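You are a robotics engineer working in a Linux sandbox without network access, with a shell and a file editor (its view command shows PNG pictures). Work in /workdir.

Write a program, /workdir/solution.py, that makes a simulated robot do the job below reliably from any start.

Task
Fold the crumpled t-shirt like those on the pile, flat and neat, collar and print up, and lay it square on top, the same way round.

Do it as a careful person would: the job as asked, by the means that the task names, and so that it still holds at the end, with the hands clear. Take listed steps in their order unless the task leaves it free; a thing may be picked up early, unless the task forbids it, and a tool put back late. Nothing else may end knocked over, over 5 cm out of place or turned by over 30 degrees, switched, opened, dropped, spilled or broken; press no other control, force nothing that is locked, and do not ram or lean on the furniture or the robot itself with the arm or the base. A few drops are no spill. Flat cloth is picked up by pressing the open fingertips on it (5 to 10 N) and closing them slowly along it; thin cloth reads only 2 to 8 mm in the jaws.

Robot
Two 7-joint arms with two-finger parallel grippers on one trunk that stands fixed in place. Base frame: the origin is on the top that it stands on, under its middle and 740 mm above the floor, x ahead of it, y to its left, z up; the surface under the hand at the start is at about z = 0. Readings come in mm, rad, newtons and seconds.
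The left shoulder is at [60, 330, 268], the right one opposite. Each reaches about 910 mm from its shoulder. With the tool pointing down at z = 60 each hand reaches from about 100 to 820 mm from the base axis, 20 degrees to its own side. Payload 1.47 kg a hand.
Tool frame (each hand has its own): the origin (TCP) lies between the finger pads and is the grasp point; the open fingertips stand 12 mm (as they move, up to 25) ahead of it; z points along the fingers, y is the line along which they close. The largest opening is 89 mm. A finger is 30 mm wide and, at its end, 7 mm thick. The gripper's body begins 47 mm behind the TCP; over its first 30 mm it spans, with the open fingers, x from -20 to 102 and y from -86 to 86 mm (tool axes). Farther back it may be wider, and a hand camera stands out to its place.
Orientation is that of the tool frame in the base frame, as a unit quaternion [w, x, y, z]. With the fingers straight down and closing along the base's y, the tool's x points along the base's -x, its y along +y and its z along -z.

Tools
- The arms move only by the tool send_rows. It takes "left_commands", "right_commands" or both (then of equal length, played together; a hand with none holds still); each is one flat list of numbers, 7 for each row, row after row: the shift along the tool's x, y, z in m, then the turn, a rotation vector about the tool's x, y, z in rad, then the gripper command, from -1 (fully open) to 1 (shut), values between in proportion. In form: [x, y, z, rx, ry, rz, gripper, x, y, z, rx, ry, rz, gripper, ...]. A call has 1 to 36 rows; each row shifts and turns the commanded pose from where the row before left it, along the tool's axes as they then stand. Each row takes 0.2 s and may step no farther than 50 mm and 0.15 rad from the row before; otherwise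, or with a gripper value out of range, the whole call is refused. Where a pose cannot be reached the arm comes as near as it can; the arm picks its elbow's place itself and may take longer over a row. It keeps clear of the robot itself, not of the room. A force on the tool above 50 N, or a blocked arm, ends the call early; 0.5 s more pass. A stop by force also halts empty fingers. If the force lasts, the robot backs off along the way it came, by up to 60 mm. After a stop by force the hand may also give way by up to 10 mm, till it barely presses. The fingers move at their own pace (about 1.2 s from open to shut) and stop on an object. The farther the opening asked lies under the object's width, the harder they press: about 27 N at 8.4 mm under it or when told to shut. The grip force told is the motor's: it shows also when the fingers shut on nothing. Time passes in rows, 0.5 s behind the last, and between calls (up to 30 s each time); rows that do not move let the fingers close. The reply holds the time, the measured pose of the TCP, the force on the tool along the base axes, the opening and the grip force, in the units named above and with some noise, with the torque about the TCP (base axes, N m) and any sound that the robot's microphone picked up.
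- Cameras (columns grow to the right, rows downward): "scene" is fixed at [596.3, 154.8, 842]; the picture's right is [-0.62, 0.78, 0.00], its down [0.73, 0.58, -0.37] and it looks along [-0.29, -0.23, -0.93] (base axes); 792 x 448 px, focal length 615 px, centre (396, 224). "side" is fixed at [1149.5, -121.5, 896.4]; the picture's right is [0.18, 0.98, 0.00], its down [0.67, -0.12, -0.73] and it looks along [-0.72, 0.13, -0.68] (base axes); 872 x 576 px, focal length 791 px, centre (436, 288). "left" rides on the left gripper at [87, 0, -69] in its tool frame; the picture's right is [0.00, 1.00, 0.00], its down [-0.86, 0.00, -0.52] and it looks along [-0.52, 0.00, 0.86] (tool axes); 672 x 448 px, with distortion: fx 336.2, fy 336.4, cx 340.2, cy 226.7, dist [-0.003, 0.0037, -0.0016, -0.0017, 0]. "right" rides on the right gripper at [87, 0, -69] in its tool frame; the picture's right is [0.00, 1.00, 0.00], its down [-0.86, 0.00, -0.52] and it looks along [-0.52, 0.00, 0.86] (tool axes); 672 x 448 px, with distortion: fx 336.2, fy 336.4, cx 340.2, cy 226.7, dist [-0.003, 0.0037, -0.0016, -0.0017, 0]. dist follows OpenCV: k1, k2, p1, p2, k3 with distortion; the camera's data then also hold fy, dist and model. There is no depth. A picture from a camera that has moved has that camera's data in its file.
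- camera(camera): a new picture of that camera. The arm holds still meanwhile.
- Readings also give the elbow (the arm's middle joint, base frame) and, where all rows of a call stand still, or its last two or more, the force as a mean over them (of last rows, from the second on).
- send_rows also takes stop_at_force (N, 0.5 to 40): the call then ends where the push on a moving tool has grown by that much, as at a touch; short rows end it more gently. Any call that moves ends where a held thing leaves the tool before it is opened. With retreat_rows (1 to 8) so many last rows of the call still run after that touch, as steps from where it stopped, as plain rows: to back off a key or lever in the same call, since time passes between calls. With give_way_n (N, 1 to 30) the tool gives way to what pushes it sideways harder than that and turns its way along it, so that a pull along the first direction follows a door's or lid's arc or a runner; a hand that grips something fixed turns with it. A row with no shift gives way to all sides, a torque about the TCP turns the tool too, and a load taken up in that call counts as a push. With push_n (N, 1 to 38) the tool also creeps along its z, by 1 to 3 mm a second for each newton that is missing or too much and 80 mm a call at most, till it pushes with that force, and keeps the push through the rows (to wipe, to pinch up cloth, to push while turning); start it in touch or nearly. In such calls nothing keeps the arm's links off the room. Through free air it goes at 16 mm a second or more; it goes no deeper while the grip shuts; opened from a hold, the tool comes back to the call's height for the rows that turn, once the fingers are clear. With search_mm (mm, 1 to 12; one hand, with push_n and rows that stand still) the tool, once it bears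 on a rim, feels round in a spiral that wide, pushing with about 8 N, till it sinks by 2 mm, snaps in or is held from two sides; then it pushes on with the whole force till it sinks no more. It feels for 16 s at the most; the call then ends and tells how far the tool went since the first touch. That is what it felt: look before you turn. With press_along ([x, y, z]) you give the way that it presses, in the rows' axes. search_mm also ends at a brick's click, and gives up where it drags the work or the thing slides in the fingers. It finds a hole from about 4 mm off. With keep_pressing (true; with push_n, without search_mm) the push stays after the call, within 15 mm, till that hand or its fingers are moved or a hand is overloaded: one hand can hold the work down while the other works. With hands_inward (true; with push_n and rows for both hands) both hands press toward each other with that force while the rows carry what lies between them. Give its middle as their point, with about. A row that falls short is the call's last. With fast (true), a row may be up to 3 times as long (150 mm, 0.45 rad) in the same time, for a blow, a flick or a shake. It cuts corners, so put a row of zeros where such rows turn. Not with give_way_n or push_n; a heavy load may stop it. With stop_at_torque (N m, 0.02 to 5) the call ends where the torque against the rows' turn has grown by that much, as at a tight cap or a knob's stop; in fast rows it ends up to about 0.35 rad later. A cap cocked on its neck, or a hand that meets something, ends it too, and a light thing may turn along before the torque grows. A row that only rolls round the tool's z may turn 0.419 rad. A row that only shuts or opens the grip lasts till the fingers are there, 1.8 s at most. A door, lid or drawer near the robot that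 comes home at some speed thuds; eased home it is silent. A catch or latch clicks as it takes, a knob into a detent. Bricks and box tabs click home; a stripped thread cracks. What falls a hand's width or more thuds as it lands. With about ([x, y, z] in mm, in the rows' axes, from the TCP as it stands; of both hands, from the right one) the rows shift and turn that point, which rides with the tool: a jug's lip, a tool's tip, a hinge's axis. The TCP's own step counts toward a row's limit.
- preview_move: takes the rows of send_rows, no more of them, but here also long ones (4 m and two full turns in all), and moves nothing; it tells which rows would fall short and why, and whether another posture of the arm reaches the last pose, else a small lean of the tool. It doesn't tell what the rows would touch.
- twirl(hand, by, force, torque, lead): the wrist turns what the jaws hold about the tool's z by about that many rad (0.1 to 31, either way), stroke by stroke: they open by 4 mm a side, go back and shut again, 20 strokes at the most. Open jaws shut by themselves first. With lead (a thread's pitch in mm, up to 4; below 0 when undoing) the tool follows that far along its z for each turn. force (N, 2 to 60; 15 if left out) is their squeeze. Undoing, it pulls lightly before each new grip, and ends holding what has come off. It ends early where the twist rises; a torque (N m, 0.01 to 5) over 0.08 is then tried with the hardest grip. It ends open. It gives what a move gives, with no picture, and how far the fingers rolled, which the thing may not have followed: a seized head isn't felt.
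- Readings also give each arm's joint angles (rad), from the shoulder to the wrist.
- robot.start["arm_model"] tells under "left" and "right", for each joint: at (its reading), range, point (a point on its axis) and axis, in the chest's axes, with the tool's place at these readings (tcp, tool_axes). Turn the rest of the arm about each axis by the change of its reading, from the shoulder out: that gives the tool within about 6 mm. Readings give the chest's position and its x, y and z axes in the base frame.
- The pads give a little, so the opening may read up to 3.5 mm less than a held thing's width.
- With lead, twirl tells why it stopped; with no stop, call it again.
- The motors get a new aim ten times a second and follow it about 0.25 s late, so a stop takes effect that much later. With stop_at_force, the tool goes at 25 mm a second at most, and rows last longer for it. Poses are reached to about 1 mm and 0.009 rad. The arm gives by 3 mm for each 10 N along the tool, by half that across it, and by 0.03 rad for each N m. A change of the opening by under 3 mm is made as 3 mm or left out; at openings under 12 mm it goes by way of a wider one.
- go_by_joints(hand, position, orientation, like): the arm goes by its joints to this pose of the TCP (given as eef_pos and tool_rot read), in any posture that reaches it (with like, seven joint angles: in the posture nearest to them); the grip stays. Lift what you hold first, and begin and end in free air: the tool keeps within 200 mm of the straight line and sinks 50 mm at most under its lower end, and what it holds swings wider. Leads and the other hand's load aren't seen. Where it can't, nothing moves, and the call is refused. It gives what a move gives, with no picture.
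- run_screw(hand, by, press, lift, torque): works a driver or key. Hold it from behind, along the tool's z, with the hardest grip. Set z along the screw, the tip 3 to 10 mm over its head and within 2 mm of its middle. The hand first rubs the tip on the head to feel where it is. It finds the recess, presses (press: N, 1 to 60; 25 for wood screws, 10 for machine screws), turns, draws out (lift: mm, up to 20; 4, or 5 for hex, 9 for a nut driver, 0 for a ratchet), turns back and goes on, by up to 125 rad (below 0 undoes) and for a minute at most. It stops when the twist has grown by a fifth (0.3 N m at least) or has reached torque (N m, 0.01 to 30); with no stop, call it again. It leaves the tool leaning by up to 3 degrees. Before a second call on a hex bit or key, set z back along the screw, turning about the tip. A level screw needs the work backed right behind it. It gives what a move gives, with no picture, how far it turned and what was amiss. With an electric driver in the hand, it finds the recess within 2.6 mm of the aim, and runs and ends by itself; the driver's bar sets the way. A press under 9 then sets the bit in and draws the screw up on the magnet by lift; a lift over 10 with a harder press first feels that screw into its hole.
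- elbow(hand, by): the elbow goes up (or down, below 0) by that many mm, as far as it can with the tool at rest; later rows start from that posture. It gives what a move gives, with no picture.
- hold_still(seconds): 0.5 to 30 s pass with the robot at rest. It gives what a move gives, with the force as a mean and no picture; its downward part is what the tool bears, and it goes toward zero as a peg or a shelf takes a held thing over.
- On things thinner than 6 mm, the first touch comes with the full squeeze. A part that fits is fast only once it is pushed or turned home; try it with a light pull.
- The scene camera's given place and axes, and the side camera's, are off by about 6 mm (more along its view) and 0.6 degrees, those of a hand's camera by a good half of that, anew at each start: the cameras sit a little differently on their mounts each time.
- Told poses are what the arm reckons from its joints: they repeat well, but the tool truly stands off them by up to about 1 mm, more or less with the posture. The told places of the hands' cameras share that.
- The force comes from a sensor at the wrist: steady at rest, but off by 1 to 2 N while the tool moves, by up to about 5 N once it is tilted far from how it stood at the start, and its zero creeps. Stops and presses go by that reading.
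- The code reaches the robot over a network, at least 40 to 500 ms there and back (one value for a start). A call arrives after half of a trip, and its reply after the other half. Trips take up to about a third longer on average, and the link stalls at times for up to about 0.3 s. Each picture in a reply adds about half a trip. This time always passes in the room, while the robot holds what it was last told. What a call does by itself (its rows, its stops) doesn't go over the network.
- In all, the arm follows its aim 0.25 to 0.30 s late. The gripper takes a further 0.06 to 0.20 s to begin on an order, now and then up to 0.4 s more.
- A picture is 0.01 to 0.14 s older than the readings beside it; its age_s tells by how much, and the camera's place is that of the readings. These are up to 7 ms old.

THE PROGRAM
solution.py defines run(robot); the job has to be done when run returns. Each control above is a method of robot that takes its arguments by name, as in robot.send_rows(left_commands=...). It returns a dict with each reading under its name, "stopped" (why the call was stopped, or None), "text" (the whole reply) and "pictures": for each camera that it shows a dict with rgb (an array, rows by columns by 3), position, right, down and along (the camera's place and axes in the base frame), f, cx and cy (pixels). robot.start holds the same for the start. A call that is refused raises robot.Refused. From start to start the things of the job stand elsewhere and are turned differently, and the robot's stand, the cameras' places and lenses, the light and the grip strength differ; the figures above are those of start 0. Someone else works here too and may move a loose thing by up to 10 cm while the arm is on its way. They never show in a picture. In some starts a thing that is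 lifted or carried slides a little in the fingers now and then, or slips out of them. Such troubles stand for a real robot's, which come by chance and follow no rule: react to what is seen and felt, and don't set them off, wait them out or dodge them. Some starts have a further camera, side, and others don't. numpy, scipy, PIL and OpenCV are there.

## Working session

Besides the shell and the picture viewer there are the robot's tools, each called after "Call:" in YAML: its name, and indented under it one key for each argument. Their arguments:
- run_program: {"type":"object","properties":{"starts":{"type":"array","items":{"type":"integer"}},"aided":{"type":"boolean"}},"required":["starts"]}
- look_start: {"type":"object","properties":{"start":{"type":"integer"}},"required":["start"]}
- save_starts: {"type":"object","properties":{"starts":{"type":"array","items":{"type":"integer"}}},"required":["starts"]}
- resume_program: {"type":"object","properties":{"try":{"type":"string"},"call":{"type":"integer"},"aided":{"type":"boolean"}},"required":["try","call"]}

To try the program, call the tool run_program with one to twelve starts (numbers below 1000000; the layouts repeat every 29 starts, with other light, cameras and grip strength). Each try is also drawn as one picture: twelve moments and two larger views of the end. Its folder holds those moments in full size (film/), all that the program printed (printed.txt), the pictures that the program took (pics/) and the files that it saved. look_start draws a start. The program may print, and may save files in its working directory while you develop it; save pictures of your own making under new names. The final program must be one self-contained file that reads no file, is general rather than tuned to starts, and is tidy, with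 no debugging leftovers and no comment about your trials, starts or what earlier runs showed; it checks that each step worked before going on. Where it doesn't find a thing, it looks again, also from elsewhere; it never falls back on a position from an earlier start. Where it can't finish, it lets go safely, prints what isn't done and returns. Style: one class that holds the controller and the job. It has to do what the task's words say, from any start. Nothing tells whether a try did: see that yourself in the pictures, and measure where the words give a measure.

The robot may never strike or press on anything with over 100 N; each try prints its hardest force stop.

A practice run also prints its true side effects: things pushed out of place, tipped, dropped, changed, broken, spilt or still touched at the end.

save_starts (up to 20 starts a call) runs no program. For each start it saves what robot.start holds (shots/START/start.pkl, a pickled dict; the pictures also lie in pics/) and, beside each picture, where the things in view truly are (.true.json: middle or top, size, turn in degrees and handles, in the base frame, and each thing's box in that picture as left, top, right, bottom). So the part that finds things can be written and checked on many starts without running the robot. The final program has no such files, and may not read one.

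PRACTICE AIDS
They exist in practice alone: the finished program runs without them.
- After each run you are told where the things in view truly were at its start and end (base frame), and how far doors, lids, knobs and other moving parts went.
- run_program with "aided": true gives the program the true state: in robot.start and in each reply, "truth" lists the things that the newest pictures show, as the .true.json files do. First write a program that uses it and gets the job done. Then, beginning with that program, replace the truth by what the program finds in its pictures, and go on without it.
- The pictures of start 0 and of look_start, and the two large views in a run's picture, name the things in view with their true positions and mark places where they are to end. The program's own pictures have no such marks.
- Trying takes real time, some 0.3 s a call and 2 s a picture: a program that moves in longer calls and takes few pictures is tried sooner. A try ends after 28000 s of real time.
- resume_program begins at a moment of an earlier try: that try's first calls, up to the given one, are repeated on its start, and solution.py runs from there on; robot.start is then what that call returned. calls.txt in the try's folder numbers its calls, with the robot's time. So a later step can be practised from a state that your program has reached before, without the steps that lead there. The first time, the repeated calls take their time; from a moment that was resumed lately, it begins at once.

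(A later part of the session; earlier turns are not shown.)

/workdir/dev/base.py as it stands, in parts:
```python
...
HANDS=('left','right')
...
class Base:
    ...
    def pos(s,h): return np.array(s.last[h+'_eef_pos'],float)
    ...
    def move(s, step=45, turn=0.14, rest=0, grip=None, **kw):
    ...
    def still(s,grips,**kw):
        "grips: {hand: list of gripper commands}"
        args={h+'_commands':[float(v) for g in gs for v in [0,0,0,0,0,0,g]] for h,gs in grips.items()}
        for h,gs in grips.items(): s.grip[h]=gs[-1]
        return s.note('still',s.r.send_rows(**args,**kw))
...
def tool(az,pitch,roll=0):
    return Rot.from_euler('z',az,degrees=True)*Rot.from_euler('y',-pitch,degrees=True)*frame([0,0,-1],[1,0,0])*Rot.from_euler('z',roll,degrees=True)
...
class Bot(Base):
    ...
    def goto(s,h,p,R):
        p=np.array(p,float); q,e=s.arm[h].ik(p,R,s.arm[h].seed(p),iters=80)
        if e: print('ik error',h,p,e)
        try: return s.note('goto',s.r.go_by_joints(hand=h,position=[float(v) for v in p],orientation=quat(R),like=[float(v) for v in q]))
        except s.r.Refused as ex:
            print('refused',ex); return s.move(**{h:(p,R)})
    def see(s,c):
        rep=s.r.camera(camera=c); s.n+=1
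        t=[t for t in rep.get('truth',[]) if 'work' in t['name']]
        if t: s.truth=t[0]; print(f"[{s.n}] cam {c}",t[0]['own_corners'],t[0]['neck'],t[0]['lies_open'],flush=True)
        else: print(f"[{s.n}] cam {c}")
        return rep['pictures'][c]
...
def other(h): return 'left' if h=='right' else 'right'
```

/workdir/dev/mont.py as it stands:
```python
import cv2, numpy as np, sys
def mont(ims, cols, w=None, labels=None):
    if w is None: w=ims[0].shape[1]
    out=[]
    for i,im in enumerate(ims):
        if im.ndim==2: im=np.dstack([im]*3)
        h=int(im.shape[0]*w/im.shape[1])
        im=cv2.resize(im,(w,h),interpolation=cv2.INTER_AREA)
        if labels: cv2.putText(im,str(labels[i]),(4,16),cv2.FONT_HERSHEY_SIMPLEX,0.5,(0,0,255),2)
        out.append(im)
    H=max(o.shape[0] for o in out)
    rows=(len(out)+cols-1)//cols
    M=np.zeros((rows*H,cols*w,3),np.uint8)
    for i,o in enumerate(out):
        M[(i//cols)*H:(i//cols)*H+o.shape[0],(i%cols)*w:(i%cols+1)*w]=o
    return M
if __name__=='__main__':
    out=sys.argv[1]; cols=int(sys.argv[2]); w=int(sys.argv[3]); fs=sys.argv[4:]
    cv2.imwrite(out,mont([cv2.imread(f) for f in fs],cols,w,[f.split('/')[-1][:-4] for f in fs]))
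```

View /workdir/dev/m.png

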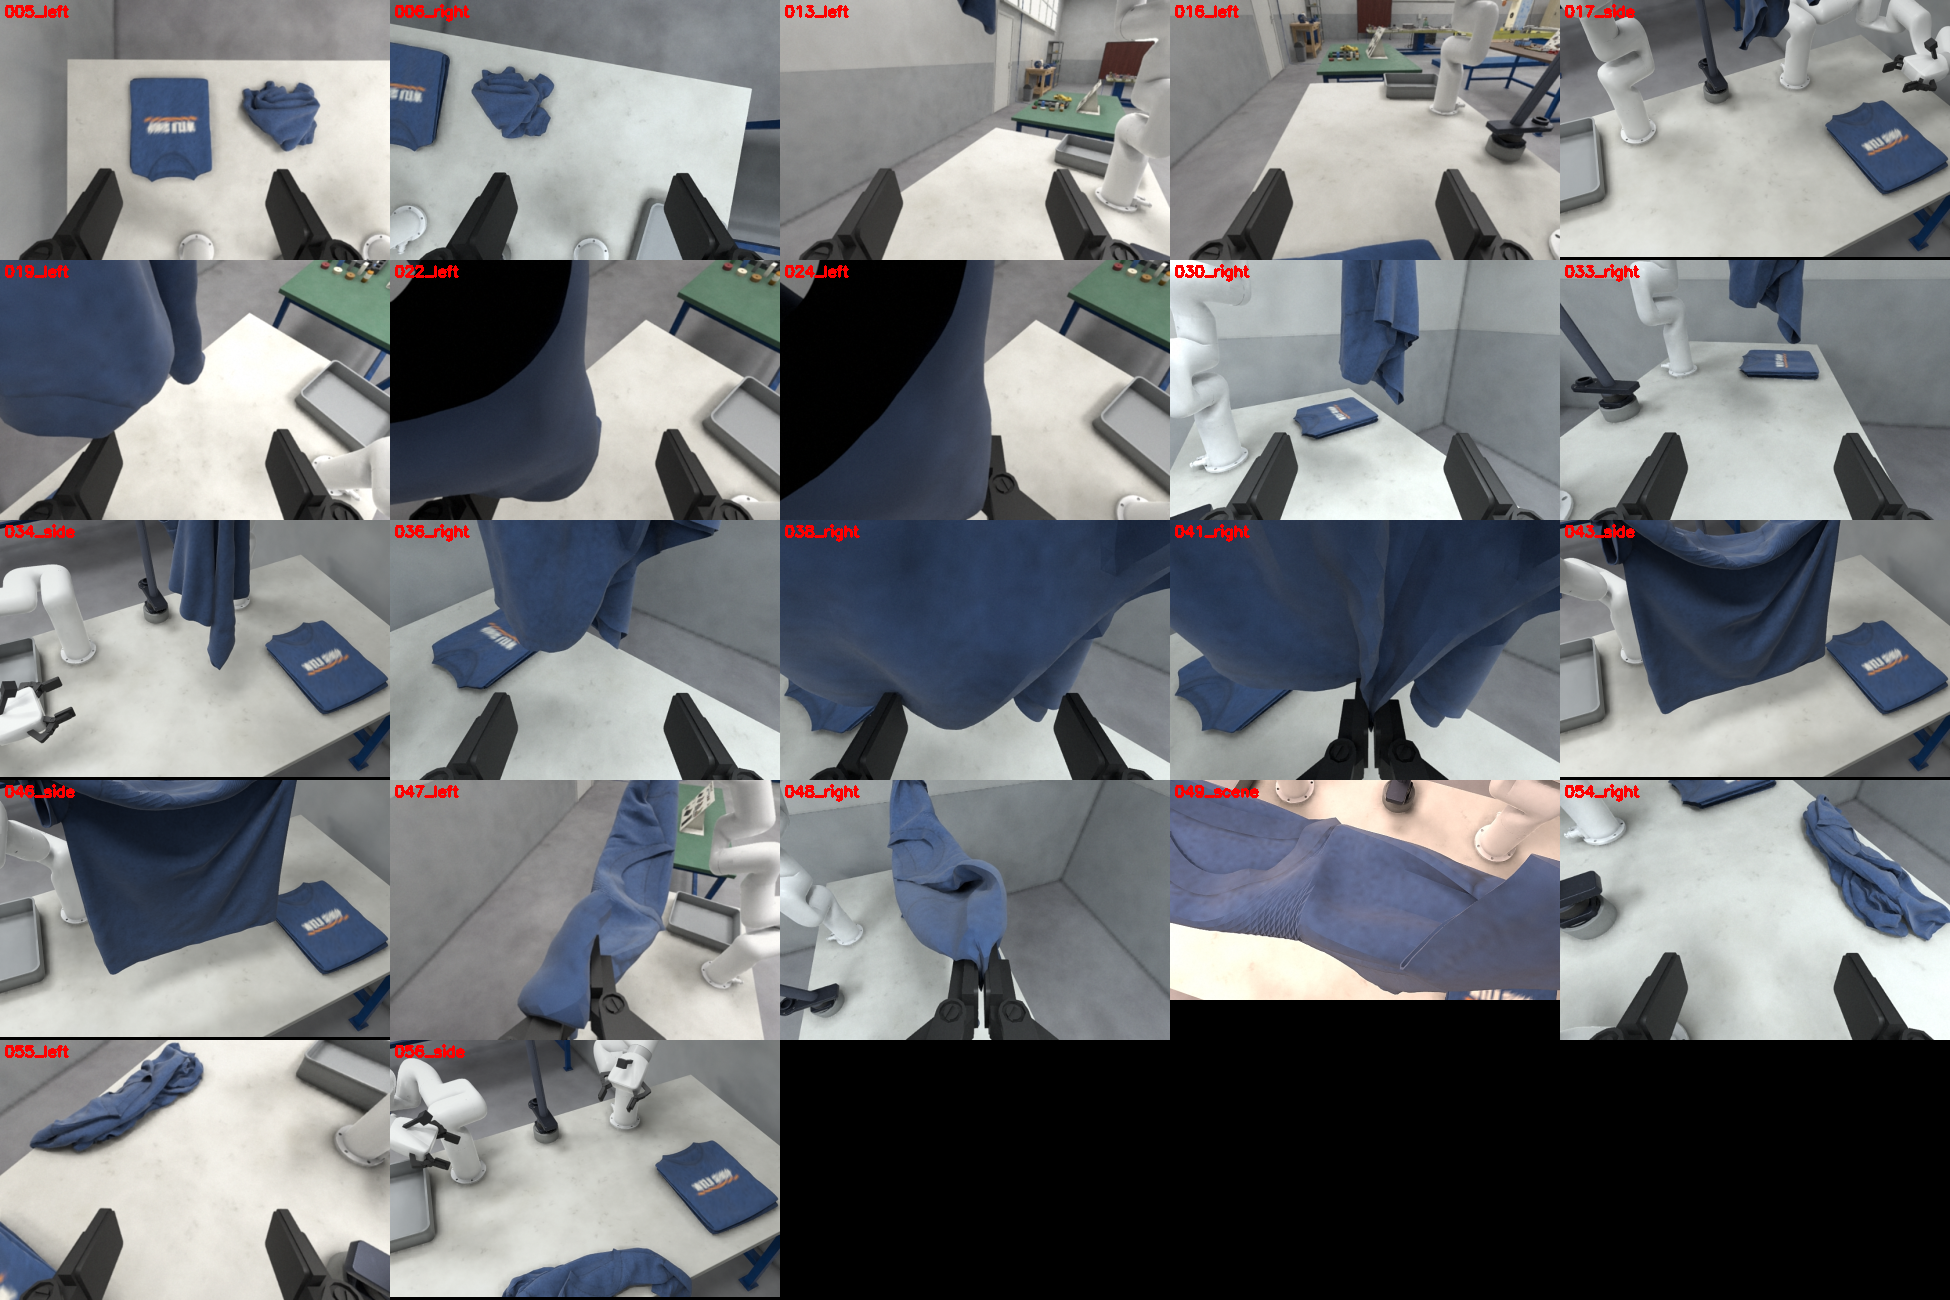

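```bash
cd /workdir/runs; grep -v '^\[.*move\|goto' 005_start17/printed.txt | cut -c1-220 | head -28; grep 'move' 005_start17/printed.txt | cut -c1-220 | sed -n 8,12p;  echo; grep 'target\|side\|still' 005_start0/printed.txt | cut -c1-200;echo;  grep 'target\|side\|still' 005_start23/printed.txt | cut -c1-200; cd 005_start23/pics; python3 ../../../dev/mont.py ../../../dev/m.png 6 300 $(ls *.png | tail -n +7 | head -30)
```

```text
variant C Sun Dec 27 08:49:09 2026
[4] cam left [[628.0, 112.0, 2.0], [573.0, 6.0, 2.0], [684.0, -33.0, 1.0], [575.0, 106.0, 1.0]] [497.0, -103.0, 2.0] 0.14
[5] cam right [[628.0, 112.0, 2.0], [573.0, 6.0, 2.0], [684.0, -33.0, 1.0], [575.0, 106.0, 1.0]] [497.0, -103.0, 2.0] 0.14
[7] still t=16.1 wall=64 stop=None pics=[] | l [449.7, 329.7, 599.8] w=88.8 F=[-2.4, 0.2, 0.0] | r [553.1, 34.8, 85.0] w=4.0 F=[-0.2, 0.1, 0.7]
[10] cam left [[490.0, 56.0, 641.0], [559.0, -54.0, 575.0], [429.0, -54.0, 531.0], [497.0, 77.0, 646.0]] [381.0, 27.0, 654.0] 0.09
[12] cam left [[489.0, 56.0, 641.0], [559.0, -53.0, 575.0], [429.0, -53.0, 531.0], [497.0, 77.0, 646.0]] [380.0, 27.0, 654.0] 0.09
[13] cam side [[489.0, 55.0, 640.0], [559.0, -54.0, 575.0], [429.0, -54.0, 531.0], [497.0, 77.0, 646.0]] [380.0, 27.0, 654.0] 0.09
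target 1 [559. -54. 575.]
[15] cam left [[471.0, 21.0, 641.0], [566.0, -51.0, 577.0], [447.0, -77.0, 534.0], [479.0, 45.0, 675.0]] [377.0, -23.0, 659.0] 0.07
[17] cam left [[586.0, -59.0, 645.0], [607.0, -109.0, 595.0], [502.0, -118.0, 541.0], [571.0, -48.0, 645.0]] [474.0, -96.0, 636.0] 0.08
[18] still t=33.8 wall=249 stop=None pics=[] | l [565.9, -59.2, 591.3] w=0.0 F=[-4.0, 0.1, 0.3] | r [441.0, -20.4, 959.6] w=4.0 F=[0.5, 0.1, -1.2]
[19] cam left [[559.0, -78.0, 653.0], [552.0, -114.0, 587.0], [435.0, -56.0, 535.0], [564.0, -64.0, 662.0]] [439.0, -28.0, 644.0] 0.08
[20] still t=36.0 wall=286 stop=None pics=[] | l [565.9, -59.2, 591.4] w=0.0 F=[-4.1, -0.1, 0.4] | r [440.4, -20.8, 959.8] w=88.8 F=[0.5, 0.2, -0.2]
[24] cam right [[575.0, -241.0, 16.0], [577.0, -67.0, 2.0], [441.0, -105.0, 1.0], [421.0, -460.0, 1.0]] [527.0, -125.0, 29.0] 0.29
[26] cam right [[575.0, -241.0, 16.0], [577.0, -67.0, 2.0], [441.0, -105.0, 1.0], [421.0, -460.0, 1.0]] [527.0, -125.0, 29.0] 0.29
[27] cam side [[575.0, -241.0, 16.0], [577.0, -67.0, 2.0], [441.0, -105.0, 1.0], [421.0, -460.0, 1.0]] [527.0, -125.0, 29.0] 0.29
target 0 [ 575. -241.   16.]
offset [ 134.9 -220.1]
[29] cam right [[575.0, -241.0, 16.0], [577.0, -67.0, 2.0], [441.0, -105.0, 1.0], [421.0, -460.0, 1.0]] [527.0, -125.0, 29.0] 0.29
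[31] cam right [[630.0, -236.0, 8.0], [598.0, -47.0, 2.0], [459.0, -95.0, 1.0], [472.0, -441.0, 1.0]] [569.0, -111.0, 25.0] 0.29
[32] still t=54.7 wall=371 stop=None pics=[] | l [439.9, -20.4, 960.5] w=0.0 F=[-5.4, -1.7, 0.9] | r [582.6, -236.8, 31.9] w=4.0 F=[-5.2, -1.5, 31.7]
[33] cam right [[632.0, -244.0, 7.0], [606.0, -51.0, 2.0], [459.0, -95.0, 1.0], [481.0, -442.0, 1.0]] [604.0, -142.0, 26.0] 0.29
[35] cam side [[502.0, -327.0, 700.0], [552.0, -343.0, 248.0], [489.0, -287.0, 243.0], [491.0, -352.0, 527.0]] [499.0, -303.0, 620.0] 0.08
    ! right hand out of reach, approached as far as the arm can: row 3 (row 3: the arm is stretched; short by 38.0 mm and 0.0 rad)
[37] cam side [[512.0, -406.0, 708.0], [563.0, -426.0, 256.0], [506.0, -362.0, 252.0], [502.0, -429.0, 535.0]] [511.0, -382.0, 629.0] 0.08
[38] cam left [[512.0, -406.0, 708.0], [562.0, -426.0, 256.0], [506.0, -362.0, 252.0], [502.0, -429.0, 535.0]] [511.0, -382.0, 629.0] 0.08
[39] cam right [[512.0, -406.0, 708.0], [562.0, -426.0, 256.0], [506.0, -362.0, 252.0], [502.0, -429.0, 535.0]] [511.0, -382.0, 629.0] 0.09
[40] cam scene [[512.0, -406.0, 708.0], [562.0, -427.0, 256.0], [506.0, -361.0, 252.0], [502.0, -429.0, 535.0]] [511.0, -382.0, 629.0] 0.08
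[21] move t=38.6 wall=294 stop=None pics=[] | l [565.8, -59.3, 591.4] w=0.0 F=[-4.1, -0.1, 0.5] | r [298.9, -329.5, 800.1] w=88.8 F=[0.3, 0.4, -0.2]
[22] move t=41.6 wall=298 stop=None pics=[] | l [440.2, -20.8, 960.2] w=0.0 F=[-5.4, -1.7, 0.8] | r [250.8, -329.4, 499.7] w=88.8 F=[0.1, 0.1, 0.1]
[23] move t=42.9 wall=300 stop=None pics=[] | l [440.1, -20.7, 960.3] w=0.0 F=[-5.4, -1.8, 0.8] | r [250.5, -330.8, 399.9] w=88.8 F=[0.3, 0.4, 0.2]
[25] move t=45.6 wall=304 stop=None pics=[] | l [440.1, -20.9, 960.2] w=0.0 F=[-5.4, -1.7, 0.8] | r [479.9, -399.7, 299.8] w=88.8 F=[0.5, 0.1, -0.1]
[28] move t=50.1 wall=321 stop=stopped in row 11 (right hand): the arm was blocked (forearm on something outside); the commanded pose is now the measured one pics=[] | l [440.4, -20.7, 960.3] w=0.0 F=[-5.5, -1.8, 1.0] | 

[7] still t=20.6 wall=116 stop=None pics=[] | l [450.6, 329.6, 599.9] w=88.8 F=[0.1, -0.4, -0.3] | r [550.7, 38.1, 75.9] w=6.1 F=[-0.4, 0.3, 1.0]
[13] cam side [[487.0, 74.0, 646.0], [521.0, -11.0, 584.0], [429.0, -58.0, 524.0], [515.0, 71.0, 677.0]] [405.0, 40.0, 666.0] 0.08
target 2 [429. -58. 524.]
[18] still t=43.3 wall=299 stop=None pics=[] | l [435.2, -65.6, 540.8] w=3.2 F=[0.3, -0.6, -0.3] | r [440.7, -16.9, 959.5] w=4.8 F=[-0.1, 0.1, -1.2]
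[20] still t=46.0 wall=336 stop=None pics=[] | l [435.3, -65.6, 540.5] w=3.2 F=[0.2, -0.7, -0.3] | r [440.0, -16.6, 959.2] w=88.8 F=[0.2, -0.2, 0.1]
[27] cam side [[430.0, -57.0, 238.0], [487.0, -110.0, 462.0], [456.0, -35.0, 960.0], [465.0, 51.0, 333.0]] [405.0, -67.0, 661.0] 0.07
target 0 [430. -57. 238.]
[32] still t=68.7 wall=515 stop=None pics=[] | l [438.2, -19.7, 960.0] w=3.2 F=[0.9, -0.5, -1.7] | r [437.5, -51.5, 255.6] w=2.9 F=[0.0, 0.0, 0.2]
[35] cam side [[503.0, -345.0, 731.0], [554.0, -281.0, 478.0], [508.0, 81.0, 739.0], [494.0, -248.0, 258.0]] [488.0, 75.0, 442.0] 0.15
[37] cam side [[503.0, -358.0, 729.0], [553.0, -259.0, 483.0], [508.0, 122.0, 738.0], [495.0, -224.0, 264.0]] [490.0, 104.0, 443.0] 0.16
[42] still t=81.6 wall=646 stop=None pics=[] | l [609.8, 141.7, 675.0] w=88.8 F=[0.6, -0.6, -0.1] | r [572.4, -359.9, 697.5] w=88.8 F=[-0.2, 0.0, 0.3]
[46] cam side [[752.0, -392.0, -28.0], [635.0, -213.0, 1.0], [769.0, 72.0, -204.0], [569.0, -163.0, 1.0]] [606.0, 117.0, 20.0] 0.29

[7] still t=19.2 wall=97 stop=None pics=[] | l [450.3, 329.9, 600.3] w=88.7 F=[0.4, -0.7, -0.5] | r [535.7, -49.2, 70.8] w=7.2 F=[-0.7, 0.6, 2.2]
[13] cam side [[471.0, 78.0, 638.0], [530.0, -5.0, 574.0], [446.0, -78.0, 527.0], [549.0, 51.0, 672.0]] [410.0, 79.0, 668.0] 0.09
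target 2 [446. -78. 527.]
[18] still t=39.1 wall=249 stop=None pics=[] | l [452.6, -84.6, 544.6] w=2.3 F=[-0.4, -2.1, -1.0] | r [442.0, -15.9, 960.0] w=6.5 F=[-0.3, 0.1, -1.3]
[20] still t=41.3 wall=276 stop=None pics=[] | l [452.7, -85.0, 543.9] w=2.3 F=[-0.3, -2.1, -0.9] | r [442.0, -15.8, 960.1] w=88.7 F=[0.0, -0.5, -0.5]
[27] cam side [[537.0, 14.0, 228.0], [435.0, -96.0, 440.0], [471.0, -47.0, 976.0], [432.0, 5.0, 353.0]] [374.0, -47.0, 699.0] 0.07
target 0 [537.  14. 228.]
[32] still t=59.8 wall=432 stop=None pics=[] | l [438.5, -19.8, 960.4] w=2.3 F=[-0.3, -4.0, -2.7] | r [544.8, 20.6, 245.4] w=2.3 F=[0.0, -0.1, 0.3]
[34] still t=62.0 wall=466 stop=None pics=[] | l [438.1, -20.0, 960.4] w=88.7 F=[-0.3, -4.4, -1.4] | r [544.9, 20.6, 245.4] w=2.3 F=[-0.1, -0.3, -0.1]
[41] cam side [[467.0, -14.0, 970.0], [415.0, -39.0, 587.0], [430.0, 38.0, 238.0], [458.0, 85.0, 450.0]] [431.0, 14.0, 302.0] 0.08
target 2 [430.  38. 238.]
[46] still t=83.6 wall=613 stop=None pics=[] | l [436.6, 32.1, 255.0] w=4.0 F=[-0.5, -2.3, -1.1] | r [441.2, -22.6, 960.1] w=2.3 F=[0.1, 0.3, -1.6]
[49] cam side [[519.0, -323.0, 742.0], [465.0, -155.0, 430.0], [499.0, 113.0, 726.0], [566.0, -23.0, 415.0]] [497.0, 74.0, 778.0] 0.18
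[51] cam side [[518.0, -337.0, 742.0], [463.0, -141.0, 445.0], [499.0, 156.0, 726.0], [571.0, -7.0, 424.0]] [497.0, 116.0, 778.0] 0.2
[56] still t=94.8 wall=755 stop=None pics=[] | l [610.6, 140.6, 673.6] w=88.7 F=[-0.9, -2.3, -0.7] | r [580.4, -360.2, 692.1] w=88.7 F=[-0.1, -0.3, -0.4]
[60] cam side [[570.0, -386.0, 2.0], [592.0, 6.0, 2.0], [468.0, -210.0, 10.0], [671.0, -35.0, 1.0]] [675.0, -24.0, 19.0] 0.26
```

View /workdir/dev/m.png

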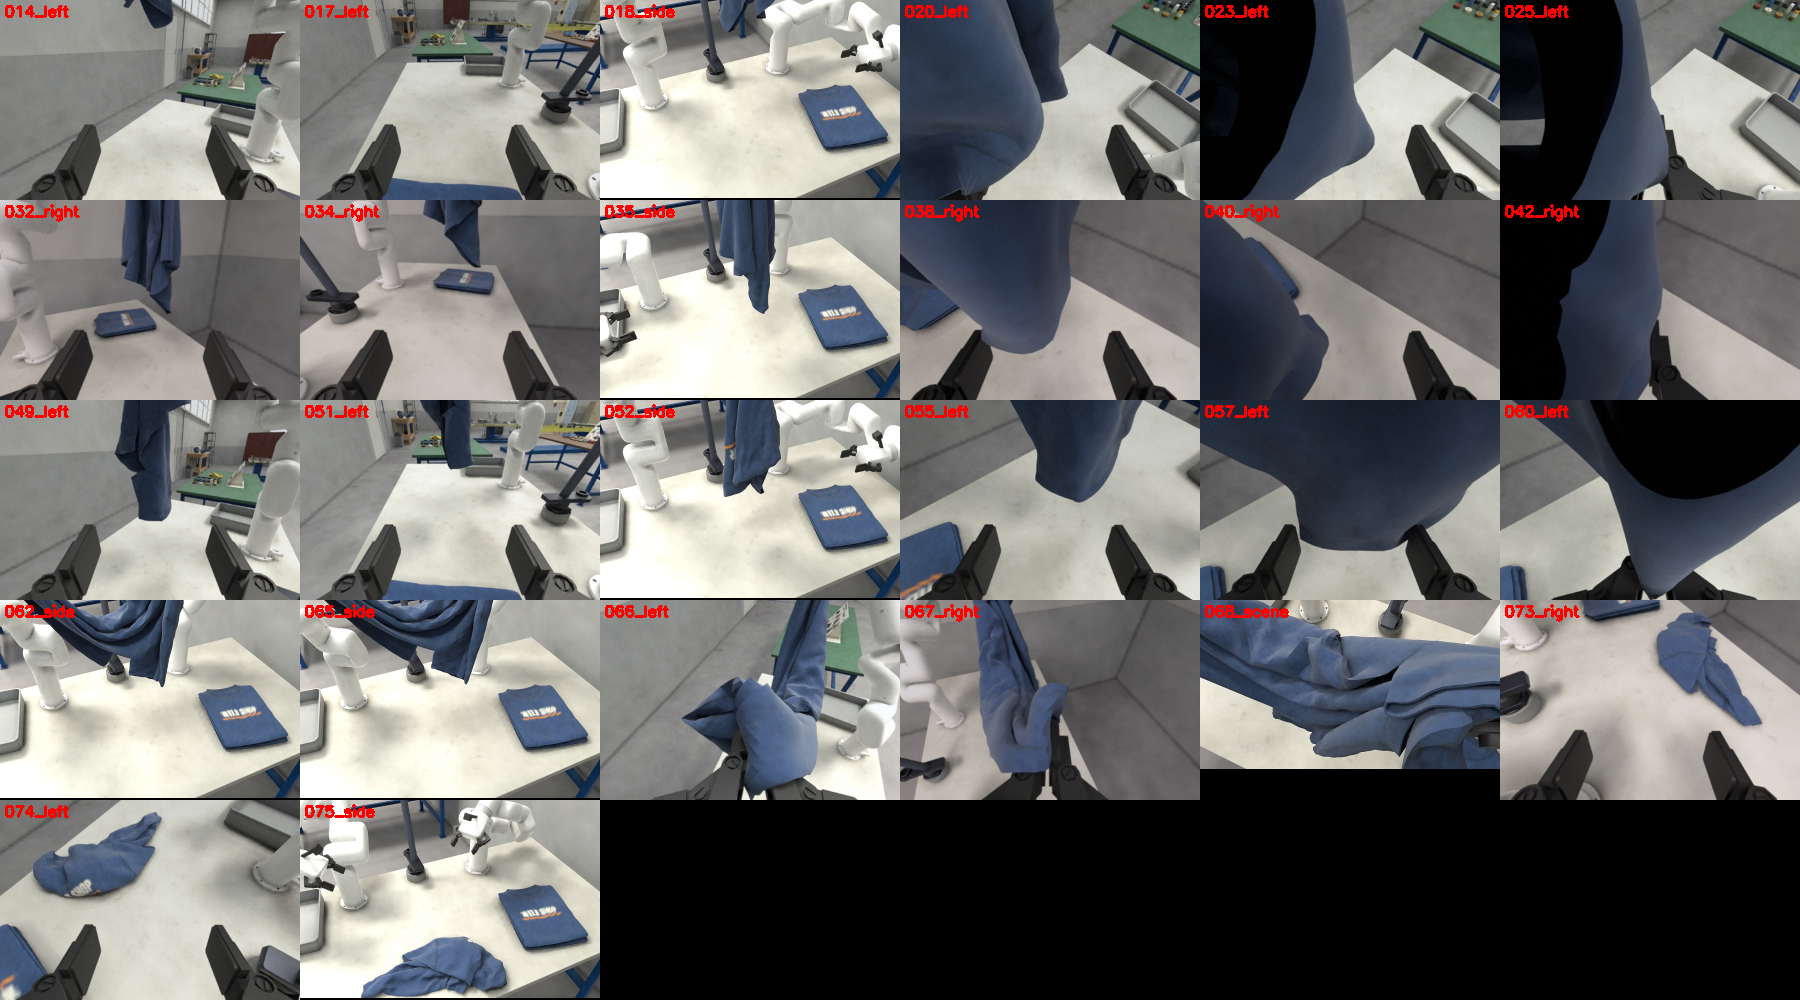

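```bash
cd /workdir; cat > dev/t3.py <<'EOF'
import sys; sys.path.insert(0,'dev')
from mont import *; from geo import *
L=json.load(open('dev/layouts.json'))
# pile pose from pictures where truth lacks it
res=10
xs=np.arange(-300,1200,res); ys=np.arange(-900,900,res); X,Y=np.meshgrid(xs,ys,indexing='ij')
ims=[]
for s in range(29):
    l=L[str(s)]
    if s in (9,16,27,28):
        l['pile'],l['yaw']={9:((800,375),62),16:((765,330),50),27:((745,385),58),28:((640,315),40)}[s]
    a=np.radians(-l['ang']); n=np.array([np.cos(a),np.sin(a)])
    v=X*n[0]+Y*n[1]
    free=(v<l['edge'])&(v>l['edge']-850)
    for c,r in (((0,0),55),((60,330),70),((60,-330),70)): free&=np.hypot(X-c[0],Y-c[1])>r
    t=np.radians(l['yaw']); dx,dy=X-l['pile'][0],Y-l['pile'][1]
    pile=(abs(dx*np.cos(t)+dy*np.sin(t))<148)&(abs(-dx*np.sin(t)+dy*np.cos(t))<191)
    free&=~pile; free&=X>0
    out=[]
    im=np.dstack([free*200]*3).astype(np.uint8); im[pile]=(150,60,30)
    for W,col in ((286,(0,0,255)),(373,(0,160,0)),(460,(255,0,255))):
        best=None
        for ang in range(0,180,6):
            t=np.radians(ang); d=np.array([np.cos(t),np.sin(t)]); e=np.array([-d[1],d[0]])
            gx,gy=np.meshgrid(np.arange(-40,41)*res,np.arange(-40,41)*res,indexing='ij')
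            K=((abs(gx*d[0]+gy*d[1])<=320)&(abs(gx*e[0]+gy*e[1])<=W/2)).astype(np.float32)
            bad=cv2.filter2D((~free).astype(np.float32),-1,K/K.sum(),borderType=cv2.BORDER_REPLICATE)
            ok=np.zeros_like(free)
            for sg in (1,-1):
                o=np.ones_like(free)
                for k in (1,-1):
                    for b,end in (((60,330),1),((60,-330),-1)):
                        r=np.hypot(X+sg*end*300*d[0]+k*143*e[0]-b[0],Y+sg*end*300*d[1]+k*143*e[1]-b[1]); o&=(r>200)&(r<780)
                ok|=o
            bad[~ok]=9; i=np.unravel_index(bad.argmin(),bad.shape)
            if best is None or bad[i]<best[0]-1e-4: best=(bad[i],ang,X[i],Y[i],d,e)
        out.append(f'{W}: bad {best[0]*100:4.1f}% ang {best[1]:3d}')
        c=np.array(best[2:4]); pts=np.array([c+a*320*best[4]+b*W/2*best[5] for a,b in ((1,1),(1,-1),(-1,-1),(-1,1))])
        if W!=286:
            im=np.ascontiguousarray(im); cv2.polylines(im,[np.c_[(pts[:,1]+900)/res,(pts[:,0]+300)/res].astype(np.int32)],True,col,1)
    print(s,*out,sep=' | '); ims.append(cv2.resize(im[::-1,::-1][10:130,10:170],None,fx=2,fy=2,interpolation=0))
json.dump(L,open('dev/layouts.json','w'))
cv2.imwrite('dev/m.png',mont(ims,6,320,list(range(29))))
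EOF
python3 dev/t3.py; cat runs/005_start0/calls.txt | sed -n 28,34p
```

```text
0 | 286: bad -0.0% ang   0 | 373: bad -0.0% ang   0 | 460: bad -0.0% ang   0
1 | 286: bad  3.1% ang  66 | 373: bad  8.8% ang  66 | 460: bad 15.3% ang  48
2 | 286: bad -0.0% ang   0 | 373: bad -0.0% ang  30 | 460: bad -0.0% ang  42
3 | 286: bad  0.0% ang  24 | 373: bad  0.0% ang  36 | 460: bad -0.0% ang 132
4 | 286: bad  0.0% ang  36 | 373: bad  0.0% ang  48 | 460: bad  1.9% ang  48
5 | 286: bad  0.0% ang  42 | 373: bad  0.2% ang 132 | 460: bad  3.3% ang 132
6 | 286: bad  0.0% ang  48 | 373: bad  0.3% ang  54 | 460: bad  5.3% ang  54
7 | 286: bad  0.0% ang  66 | 373: bad  1.7% ang  60 | 460: bad  8.2% ang  60
8 | 286: bad  0.0% ang  42 | 373: bad -0.0% ang 126 | 460: bad  0.9% ang 120
9 | 286: bad -0.0% ang   0 | 373: bad -0.0% ang  36 | 460: bad -0.0% ang  42
10 | 286: bad  0.0% ang  54 | 373: bad  1.9% ang  54 | 460: bad  8.4% ang  48
11 | 286: bad -0.0% ang  36 | 373: bad -0.0% ang  48 | 460: bad  1.3% ang  48
12 | 286: bad -0.0% ang  42 | 373: bad  0.9% ang  54 | 460: bad  4.4% ang  54
13 | 286: bad -0.0% ang   0 | 373: bad -0.0% ang   0 | 460: bad  0.0% ang   0
14 | 286: bad  0.0% ang  24 | 373: bad  0.0% ang  36 | 460: bad -0.0% ang  42
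15 | 286: bad  0.0% ang  30 | 373: bad -0.0% ang  42 | 460: bad  0.8% ang  48
16 | 286: bad -0.0% ang  30 | 373: bad -0.0% ang  42 | 460: bad  0.1% ang  48
17 | 286: bad -0.0% ang   0 | 373: bad -0.0% ang   0 | 460: bad -0.0% ang  66
18 | 286: bad -0.0% ang   0 | 373: bad  0.0% ang   0 | 460: bad  1.4% ang  78
19 | 286: bad  3.7% ang  54 | 373: bad 10.6% ang  54 | 460: bad 14.8% ang  60
20 | 286: bad  4.2% ang  60 | 373: bad  9.8% ang  66 | 460: bad 11.6% ang  66
21 | 286: bad  0.0% ang  42 | 373: bad  0.3% ang 108 | 460: bad  4.0% ang 108
22 | 286: bad -0.0% ang  36 | 373: bad  0.0% ang  48 | 460: bad  2.9% ang  48
23 | 286: bad -0.0% ang   0 | 373: bad -0.0% ang   0 | 460: bad  0.0% ang   0
24 | 286: bad  0.0% ang  42 | 373: bad -0.0% ang 102 | 460: bad  2.2% ang 114
25 | 286: bad -0.0% ang   0 | 373: bad -0.0% ang   0 | 460: bad -0.0% ang  66
26 | 286: bad -0.0% ang   0 | 373: bad -0.0% ang   0 | 460: bad -0.0% ang  66
27 | 286: bad -0.0% ang   0 | 373: bad -0.0% ang  36 | 460: bad -0.0% ang  42
28 | 286: bad -0.0% ang  42 | 373: bad -0.0% ang  42 | 460: bad  0.0% ang 132
28 60.2 s send_rows
29 60.6 s camera
30 62.3 s send_rows
31 62.7 s camera
32 68.7 s send_rows
33 68.9 s camera
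34 73.0 s send_rows
```

View /workdir/dev/m.png

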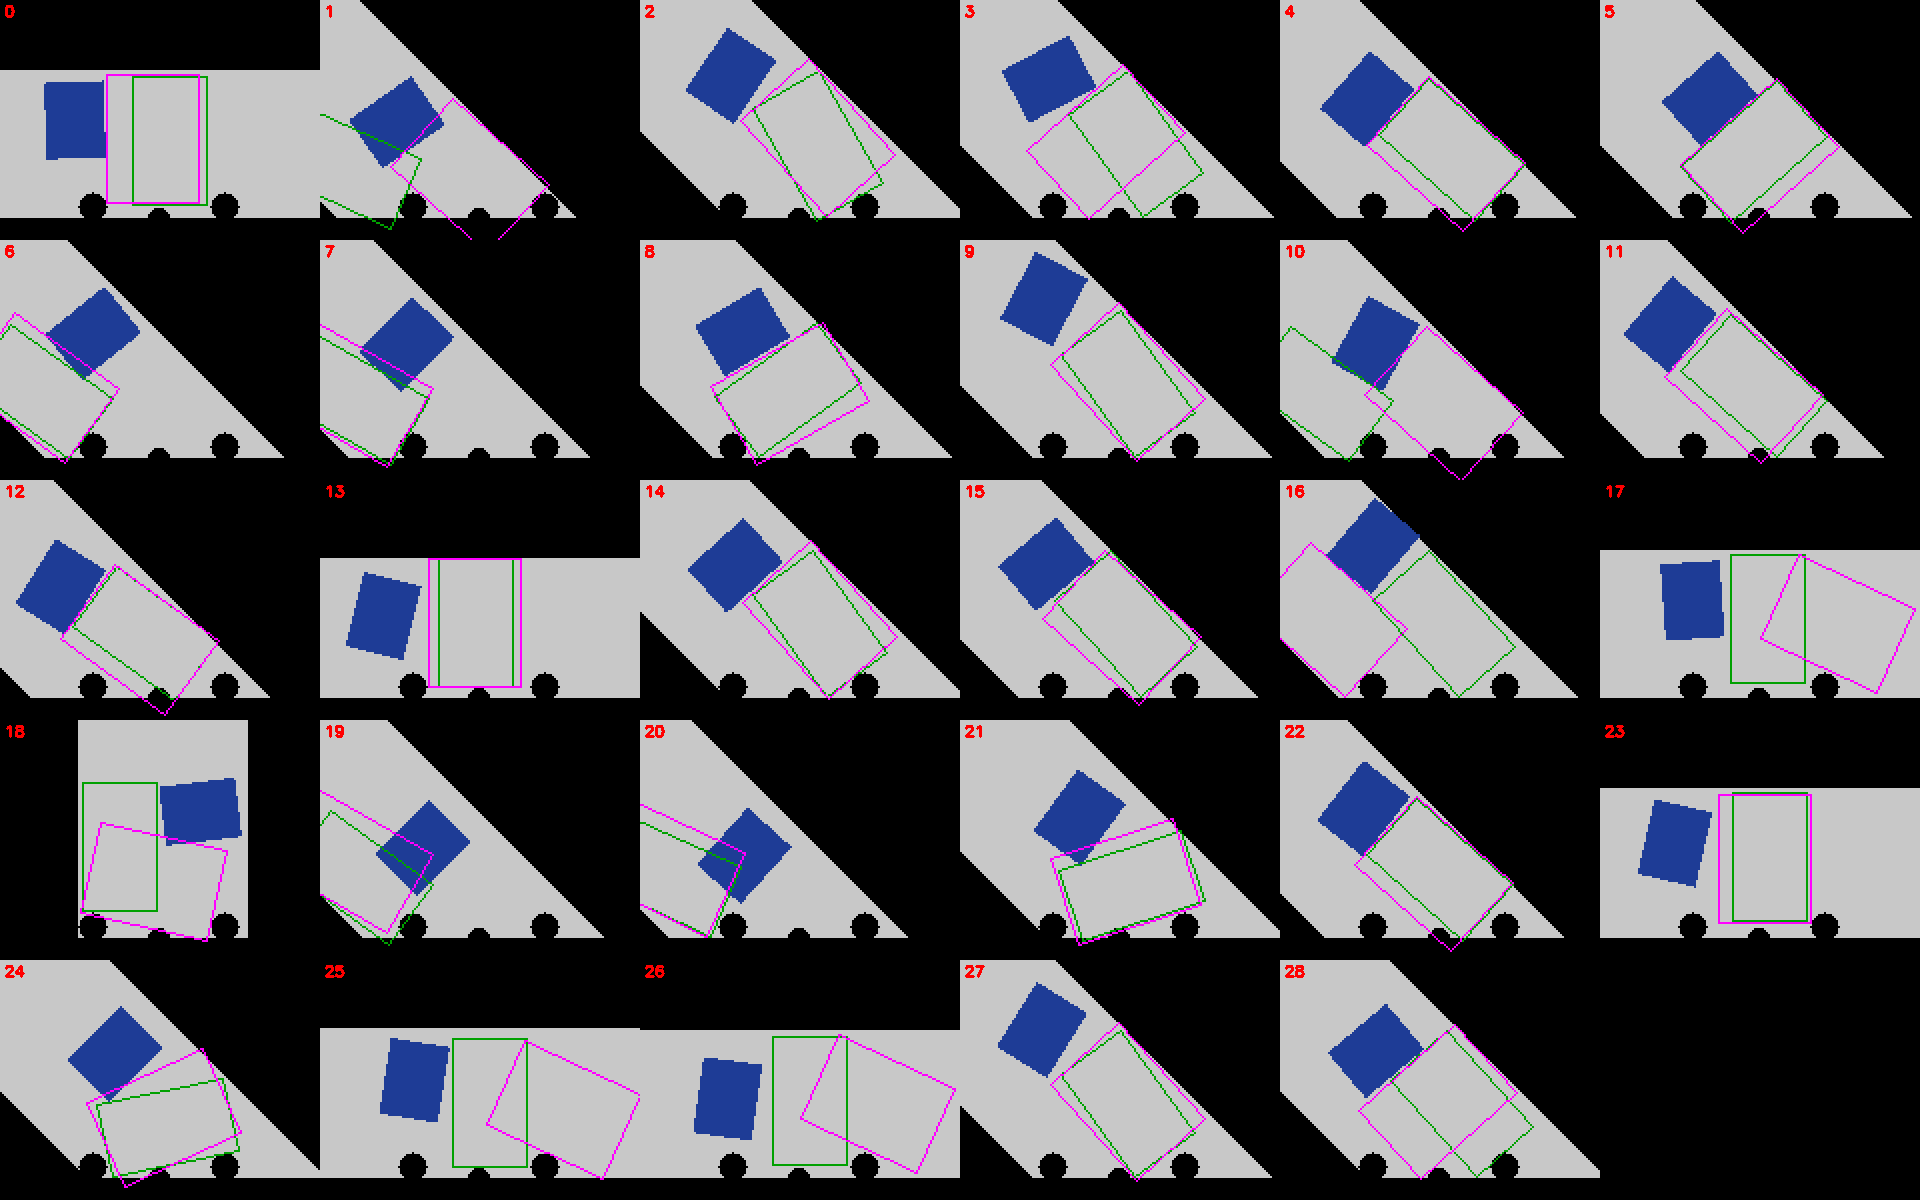

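```bash
cd /workdir; cat >> dev/base.py <<'EOF'
def unit(a): return np.array([np.cos(np.radians(a)),np.sin(np.radians(a)),0.0])
def opening(w): return float(np.clip(1-w/44.5,-1,1))
class Bot2(Bot):
    def note(s,what,rep):
        super().note(what,rep)
        if 'left_eef_pos' in rep: print('      q',*[np.round(rep[h+'_joint angles'],2).tolist() for h in HANDS])
        return rep
    def lean(s,h,p):
        d=np.array(p,float)-s.arm[h].shoulder; r=np.hypot(d[0],d[1])
        best=None
        for a in sorted(range(-40,125,2),key=abs):
            t=np.radians(a); w=np.hypot(r-247*np.sin(t)-76*np.cos(t),d[2]+247*np.cos(t)-76*np.sin(t))
            bad=max(w-615,0)+max(230-w,0)
            if best is None or bad<best[0]-1e-6: best=(bad,a)
            if bad==0: break
        return best[1]
    def carry(s,h,p,xaz,tilt=(0,0)):
        "pose at p, camera side toward azimuth xaz, leaning radially as needed; tilt=(azimuth, deg) extra lean"
        az=s.az(h,p); a=s.lean(h,p)
        ex=Rot.from_rotvec(unit(tilt[0]-90)*np.radians(tilt[1]))
        return (np.array(p,float),Rot.from_rotvec(unit(az-90)*np.radians(a))*ex*tool(xaz,0))
    def pair(s,pts,haz,sub=3,**kw):
        "pts: list of (pl,pr); haz azimuth of right->left"
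        P={h:[] for h in HANDS}; cur=[s.pos(h) for h in HANDS]
        for pp in pts:
            n=max(1,int(np.ceil(max(np.linalg.norm(np.array(a)-c) for a,c in zip(pp,cur))/132)))
            for i in range(1,n+1):
                for h,a,c in zip(HANDS,pp,cur):
                    P[h].append(s.carry(h,c+(np.array(a)-c)*i/n,haz if h=='left' else haz-180))
            cur=[np.array(a,float) for a in pp]
        return s.move(**P,**kw)
    def pinch(s,tg,w=45,force=7,rows=6):
        "tg: {hand:(xy,xaz,z surface)}"
        s.move(**{h:[s.carry(h,[*v[0],120],v[1]),(np.array([*v[0],v[2]+36]),tool(v[1],0))] for h,v in tg.items()},grip={h:opening(w) for h in tg})
        g0=opening(w)
        seq=[g0]*4+list(np.linspace(g0,1,rows+1)[1:])+[1]
        s.still({h:seq for h in tg},push_n=force)
EOF
cat > dev/e3.py <<'EOF'
def probe(b):
    robot=b.r; h='right'
    for roll in (0,90,-90):
      for az in (0,60):
        base=np.array([60,-330,0.]); b.goto(h,base+unit(az)*400+[0,0,200],tool(az,0,roll))
        for tilt in (0,-20,-40):
            poses=[(base+unit(az)*r+[0,0,140],tool(az,tilt,roll)) for r in (400,)]+[(base+unit(az)*r+[0,0,140 if az==0 else 30],tool(az,tilt,roll)) for r in (300,260,220,190,160,130)]
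            rows=b.rows(h,poses,[-1]*len(poses))
            print(roll,az,tilt,robot.preview_move(right_commands=[float(v) for v in rows.ravel()])['text'][:600])
def run(robot):
    b=Bot2(robot)
    T=[t for t in robot.start['truth'] if 'work' in t['name']][0]
    key=round(robot.start['pictures']['scene']['position'][0])
    V={596:dict(w=45,f=7,drag=0,yc=-80),558:dict(w=30,f=7,drag=60,yc=-80),663:dict(w=60,f=7,drag=60,yc=-130),557:dict(w=89,f=7,drag=0,yc=-80),218:dict(w=45,f=10,drag=100,yc=-60),647:dict(w=45,f=4,drag=30,yc=-130),623:None}[key]; print('variant',V,time.ctime())
    c=np.array(T['centre'])
    b.move(left=([350,330,400],None),right=([350,-330,400],None))
    if V is None: return probe(b)
    b.goto('left',[450,330,500],tool(0,31)); b.goto('right',[450,-250,400],tool(10,20))
    h='right'; a=b.az(h,c)
    b.move(right=[([c[0],c[1],200],tool(a,0)),([c[0],c[1],80],None)],grip={'right':-0.3})
    b.still({h:[1]})
    H=np.array([440,-20,970.])
    b.move(right=[([c[0],c[1],300],None),(H,tool(b.az(h,H),105))],left=[([450,330,500],None),([300,330,560],tool(-60,100))],rest=3)
    held=[]
    for k in range(2):
        g=other(h); sg=1 if g=='left' else -1
        b.see(g); b.see('side')
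        oc=np.array(b.truth['own_corners']); i=int(np.argmin(oc[:,2])); held.append(i); t=oc[i]+[0,0,18]
        print('target',i,t)
        R=tool(b.az(g,t),100); z=R.apply([0,0,1])
        b.move(**{g:[(t-z*130-[0,0,40],R),(t-[0,0,40],R),(t,R)]})
        b.still({g:[1]})
        if k==0:
            b.still({h:[-1]})
            b.move(**{h:([300,-sg*330,800],tool(0,80))})
            b.move(**{g:(H,tool(b.az(g,H),105)),h:([300,-sg*330,380],tool(sg*60,100))},rest=3)
            h=g
    yc=V['yc']
    def P(x,z,span): return ([x,yc+span/2,z],[x,yc-span/2,z])
    b.move(left=b.carry('left',[500,yc+200,620],0),right=b.carry('right',[500,yc-250,520],0))
    b.pair([P(550,520,690),P(660,470,690)],90,rest=3); b.see('side')
    b.pair([P(660,430,690),P(380,130,690),P(340,50,690)],90)
    b.see('side')
    b.still({'left':[-1]})
    b.move(left=[([340,yc+345,200],None),([450,30,620],tool(-20,31))]); b.see('left')
    oc=np.array(b.truth['own_corners']); j=({0,1,2,3}-set(held)); j=max(j,key=lambda i:oc[i][0]); print('next',j,oc[j])
    b.pinch({'left':(oc[j][:2]-[15,0],0-90 if False else 90,0)},w=V['w'],force=V['f']); b.see('left')
    b.move(left=(b.pos('left')+[0,0,150],None),right=(b.pos('right')+[0,0,150],None))
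    for it in range(2):
        b.pair([P(550,600,500),P(680,580,510)],90,rest=3); b.see('side')
        b.pair([P(680,540,510),P(280+V['drag'],90,510),P(260,32,510)],90)
        b.still({h:[opening(50)] for h in HANDS})
        b.move(left=[(b.pos('left')+[0,0,120],None),([450,60,620],tool(-20,31))],right=[(b.pos('right')+[0,0,120],None),([400,-420,500],tool(0,31))],grip={h:-1 for h in HANDS})
        b.see('left'); b.see('right'); b.see('side')
        if it==1: break
        oc=np.array(b.truth['own_corners']); far=np.argsort(-oc[:,0])[:2]; far=sorted(far,key=lambda i:-oc[i][1]); m=oc.mean(0)
        tg={}
        for h,i in zip(HANDS,far):
            d=m[:2]-oc[i][:2]; tg[h]=(oc[i][:2]+d/np.linalg.norm(d)*25,90 if h=='left' else -90,0)
        print(tg)
        b.pinch(tg,w=V['w'],force=V['f'])
        b.move(left=(b.pos('left')+[0,0,100],None),right=(b.pos('right')+[0,0,100],None)); b.see('left'); b.see('right')
    print(time.ctime())
EOF
cat dev/base.py dev/kin.py dev/e3.py > solution.py; python3 - <<'EOF'
import pickle
for s in (0,29,17,23,13,25,26): print(s,round(pickle.load(open(f'/workdir/shots/{s}/start.pkl','rb'))['pictures']['scene']['position'][0]))
EOF
```

```text
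0 596
29 558
17 663
23 557
13 218
25 647
26 623
```

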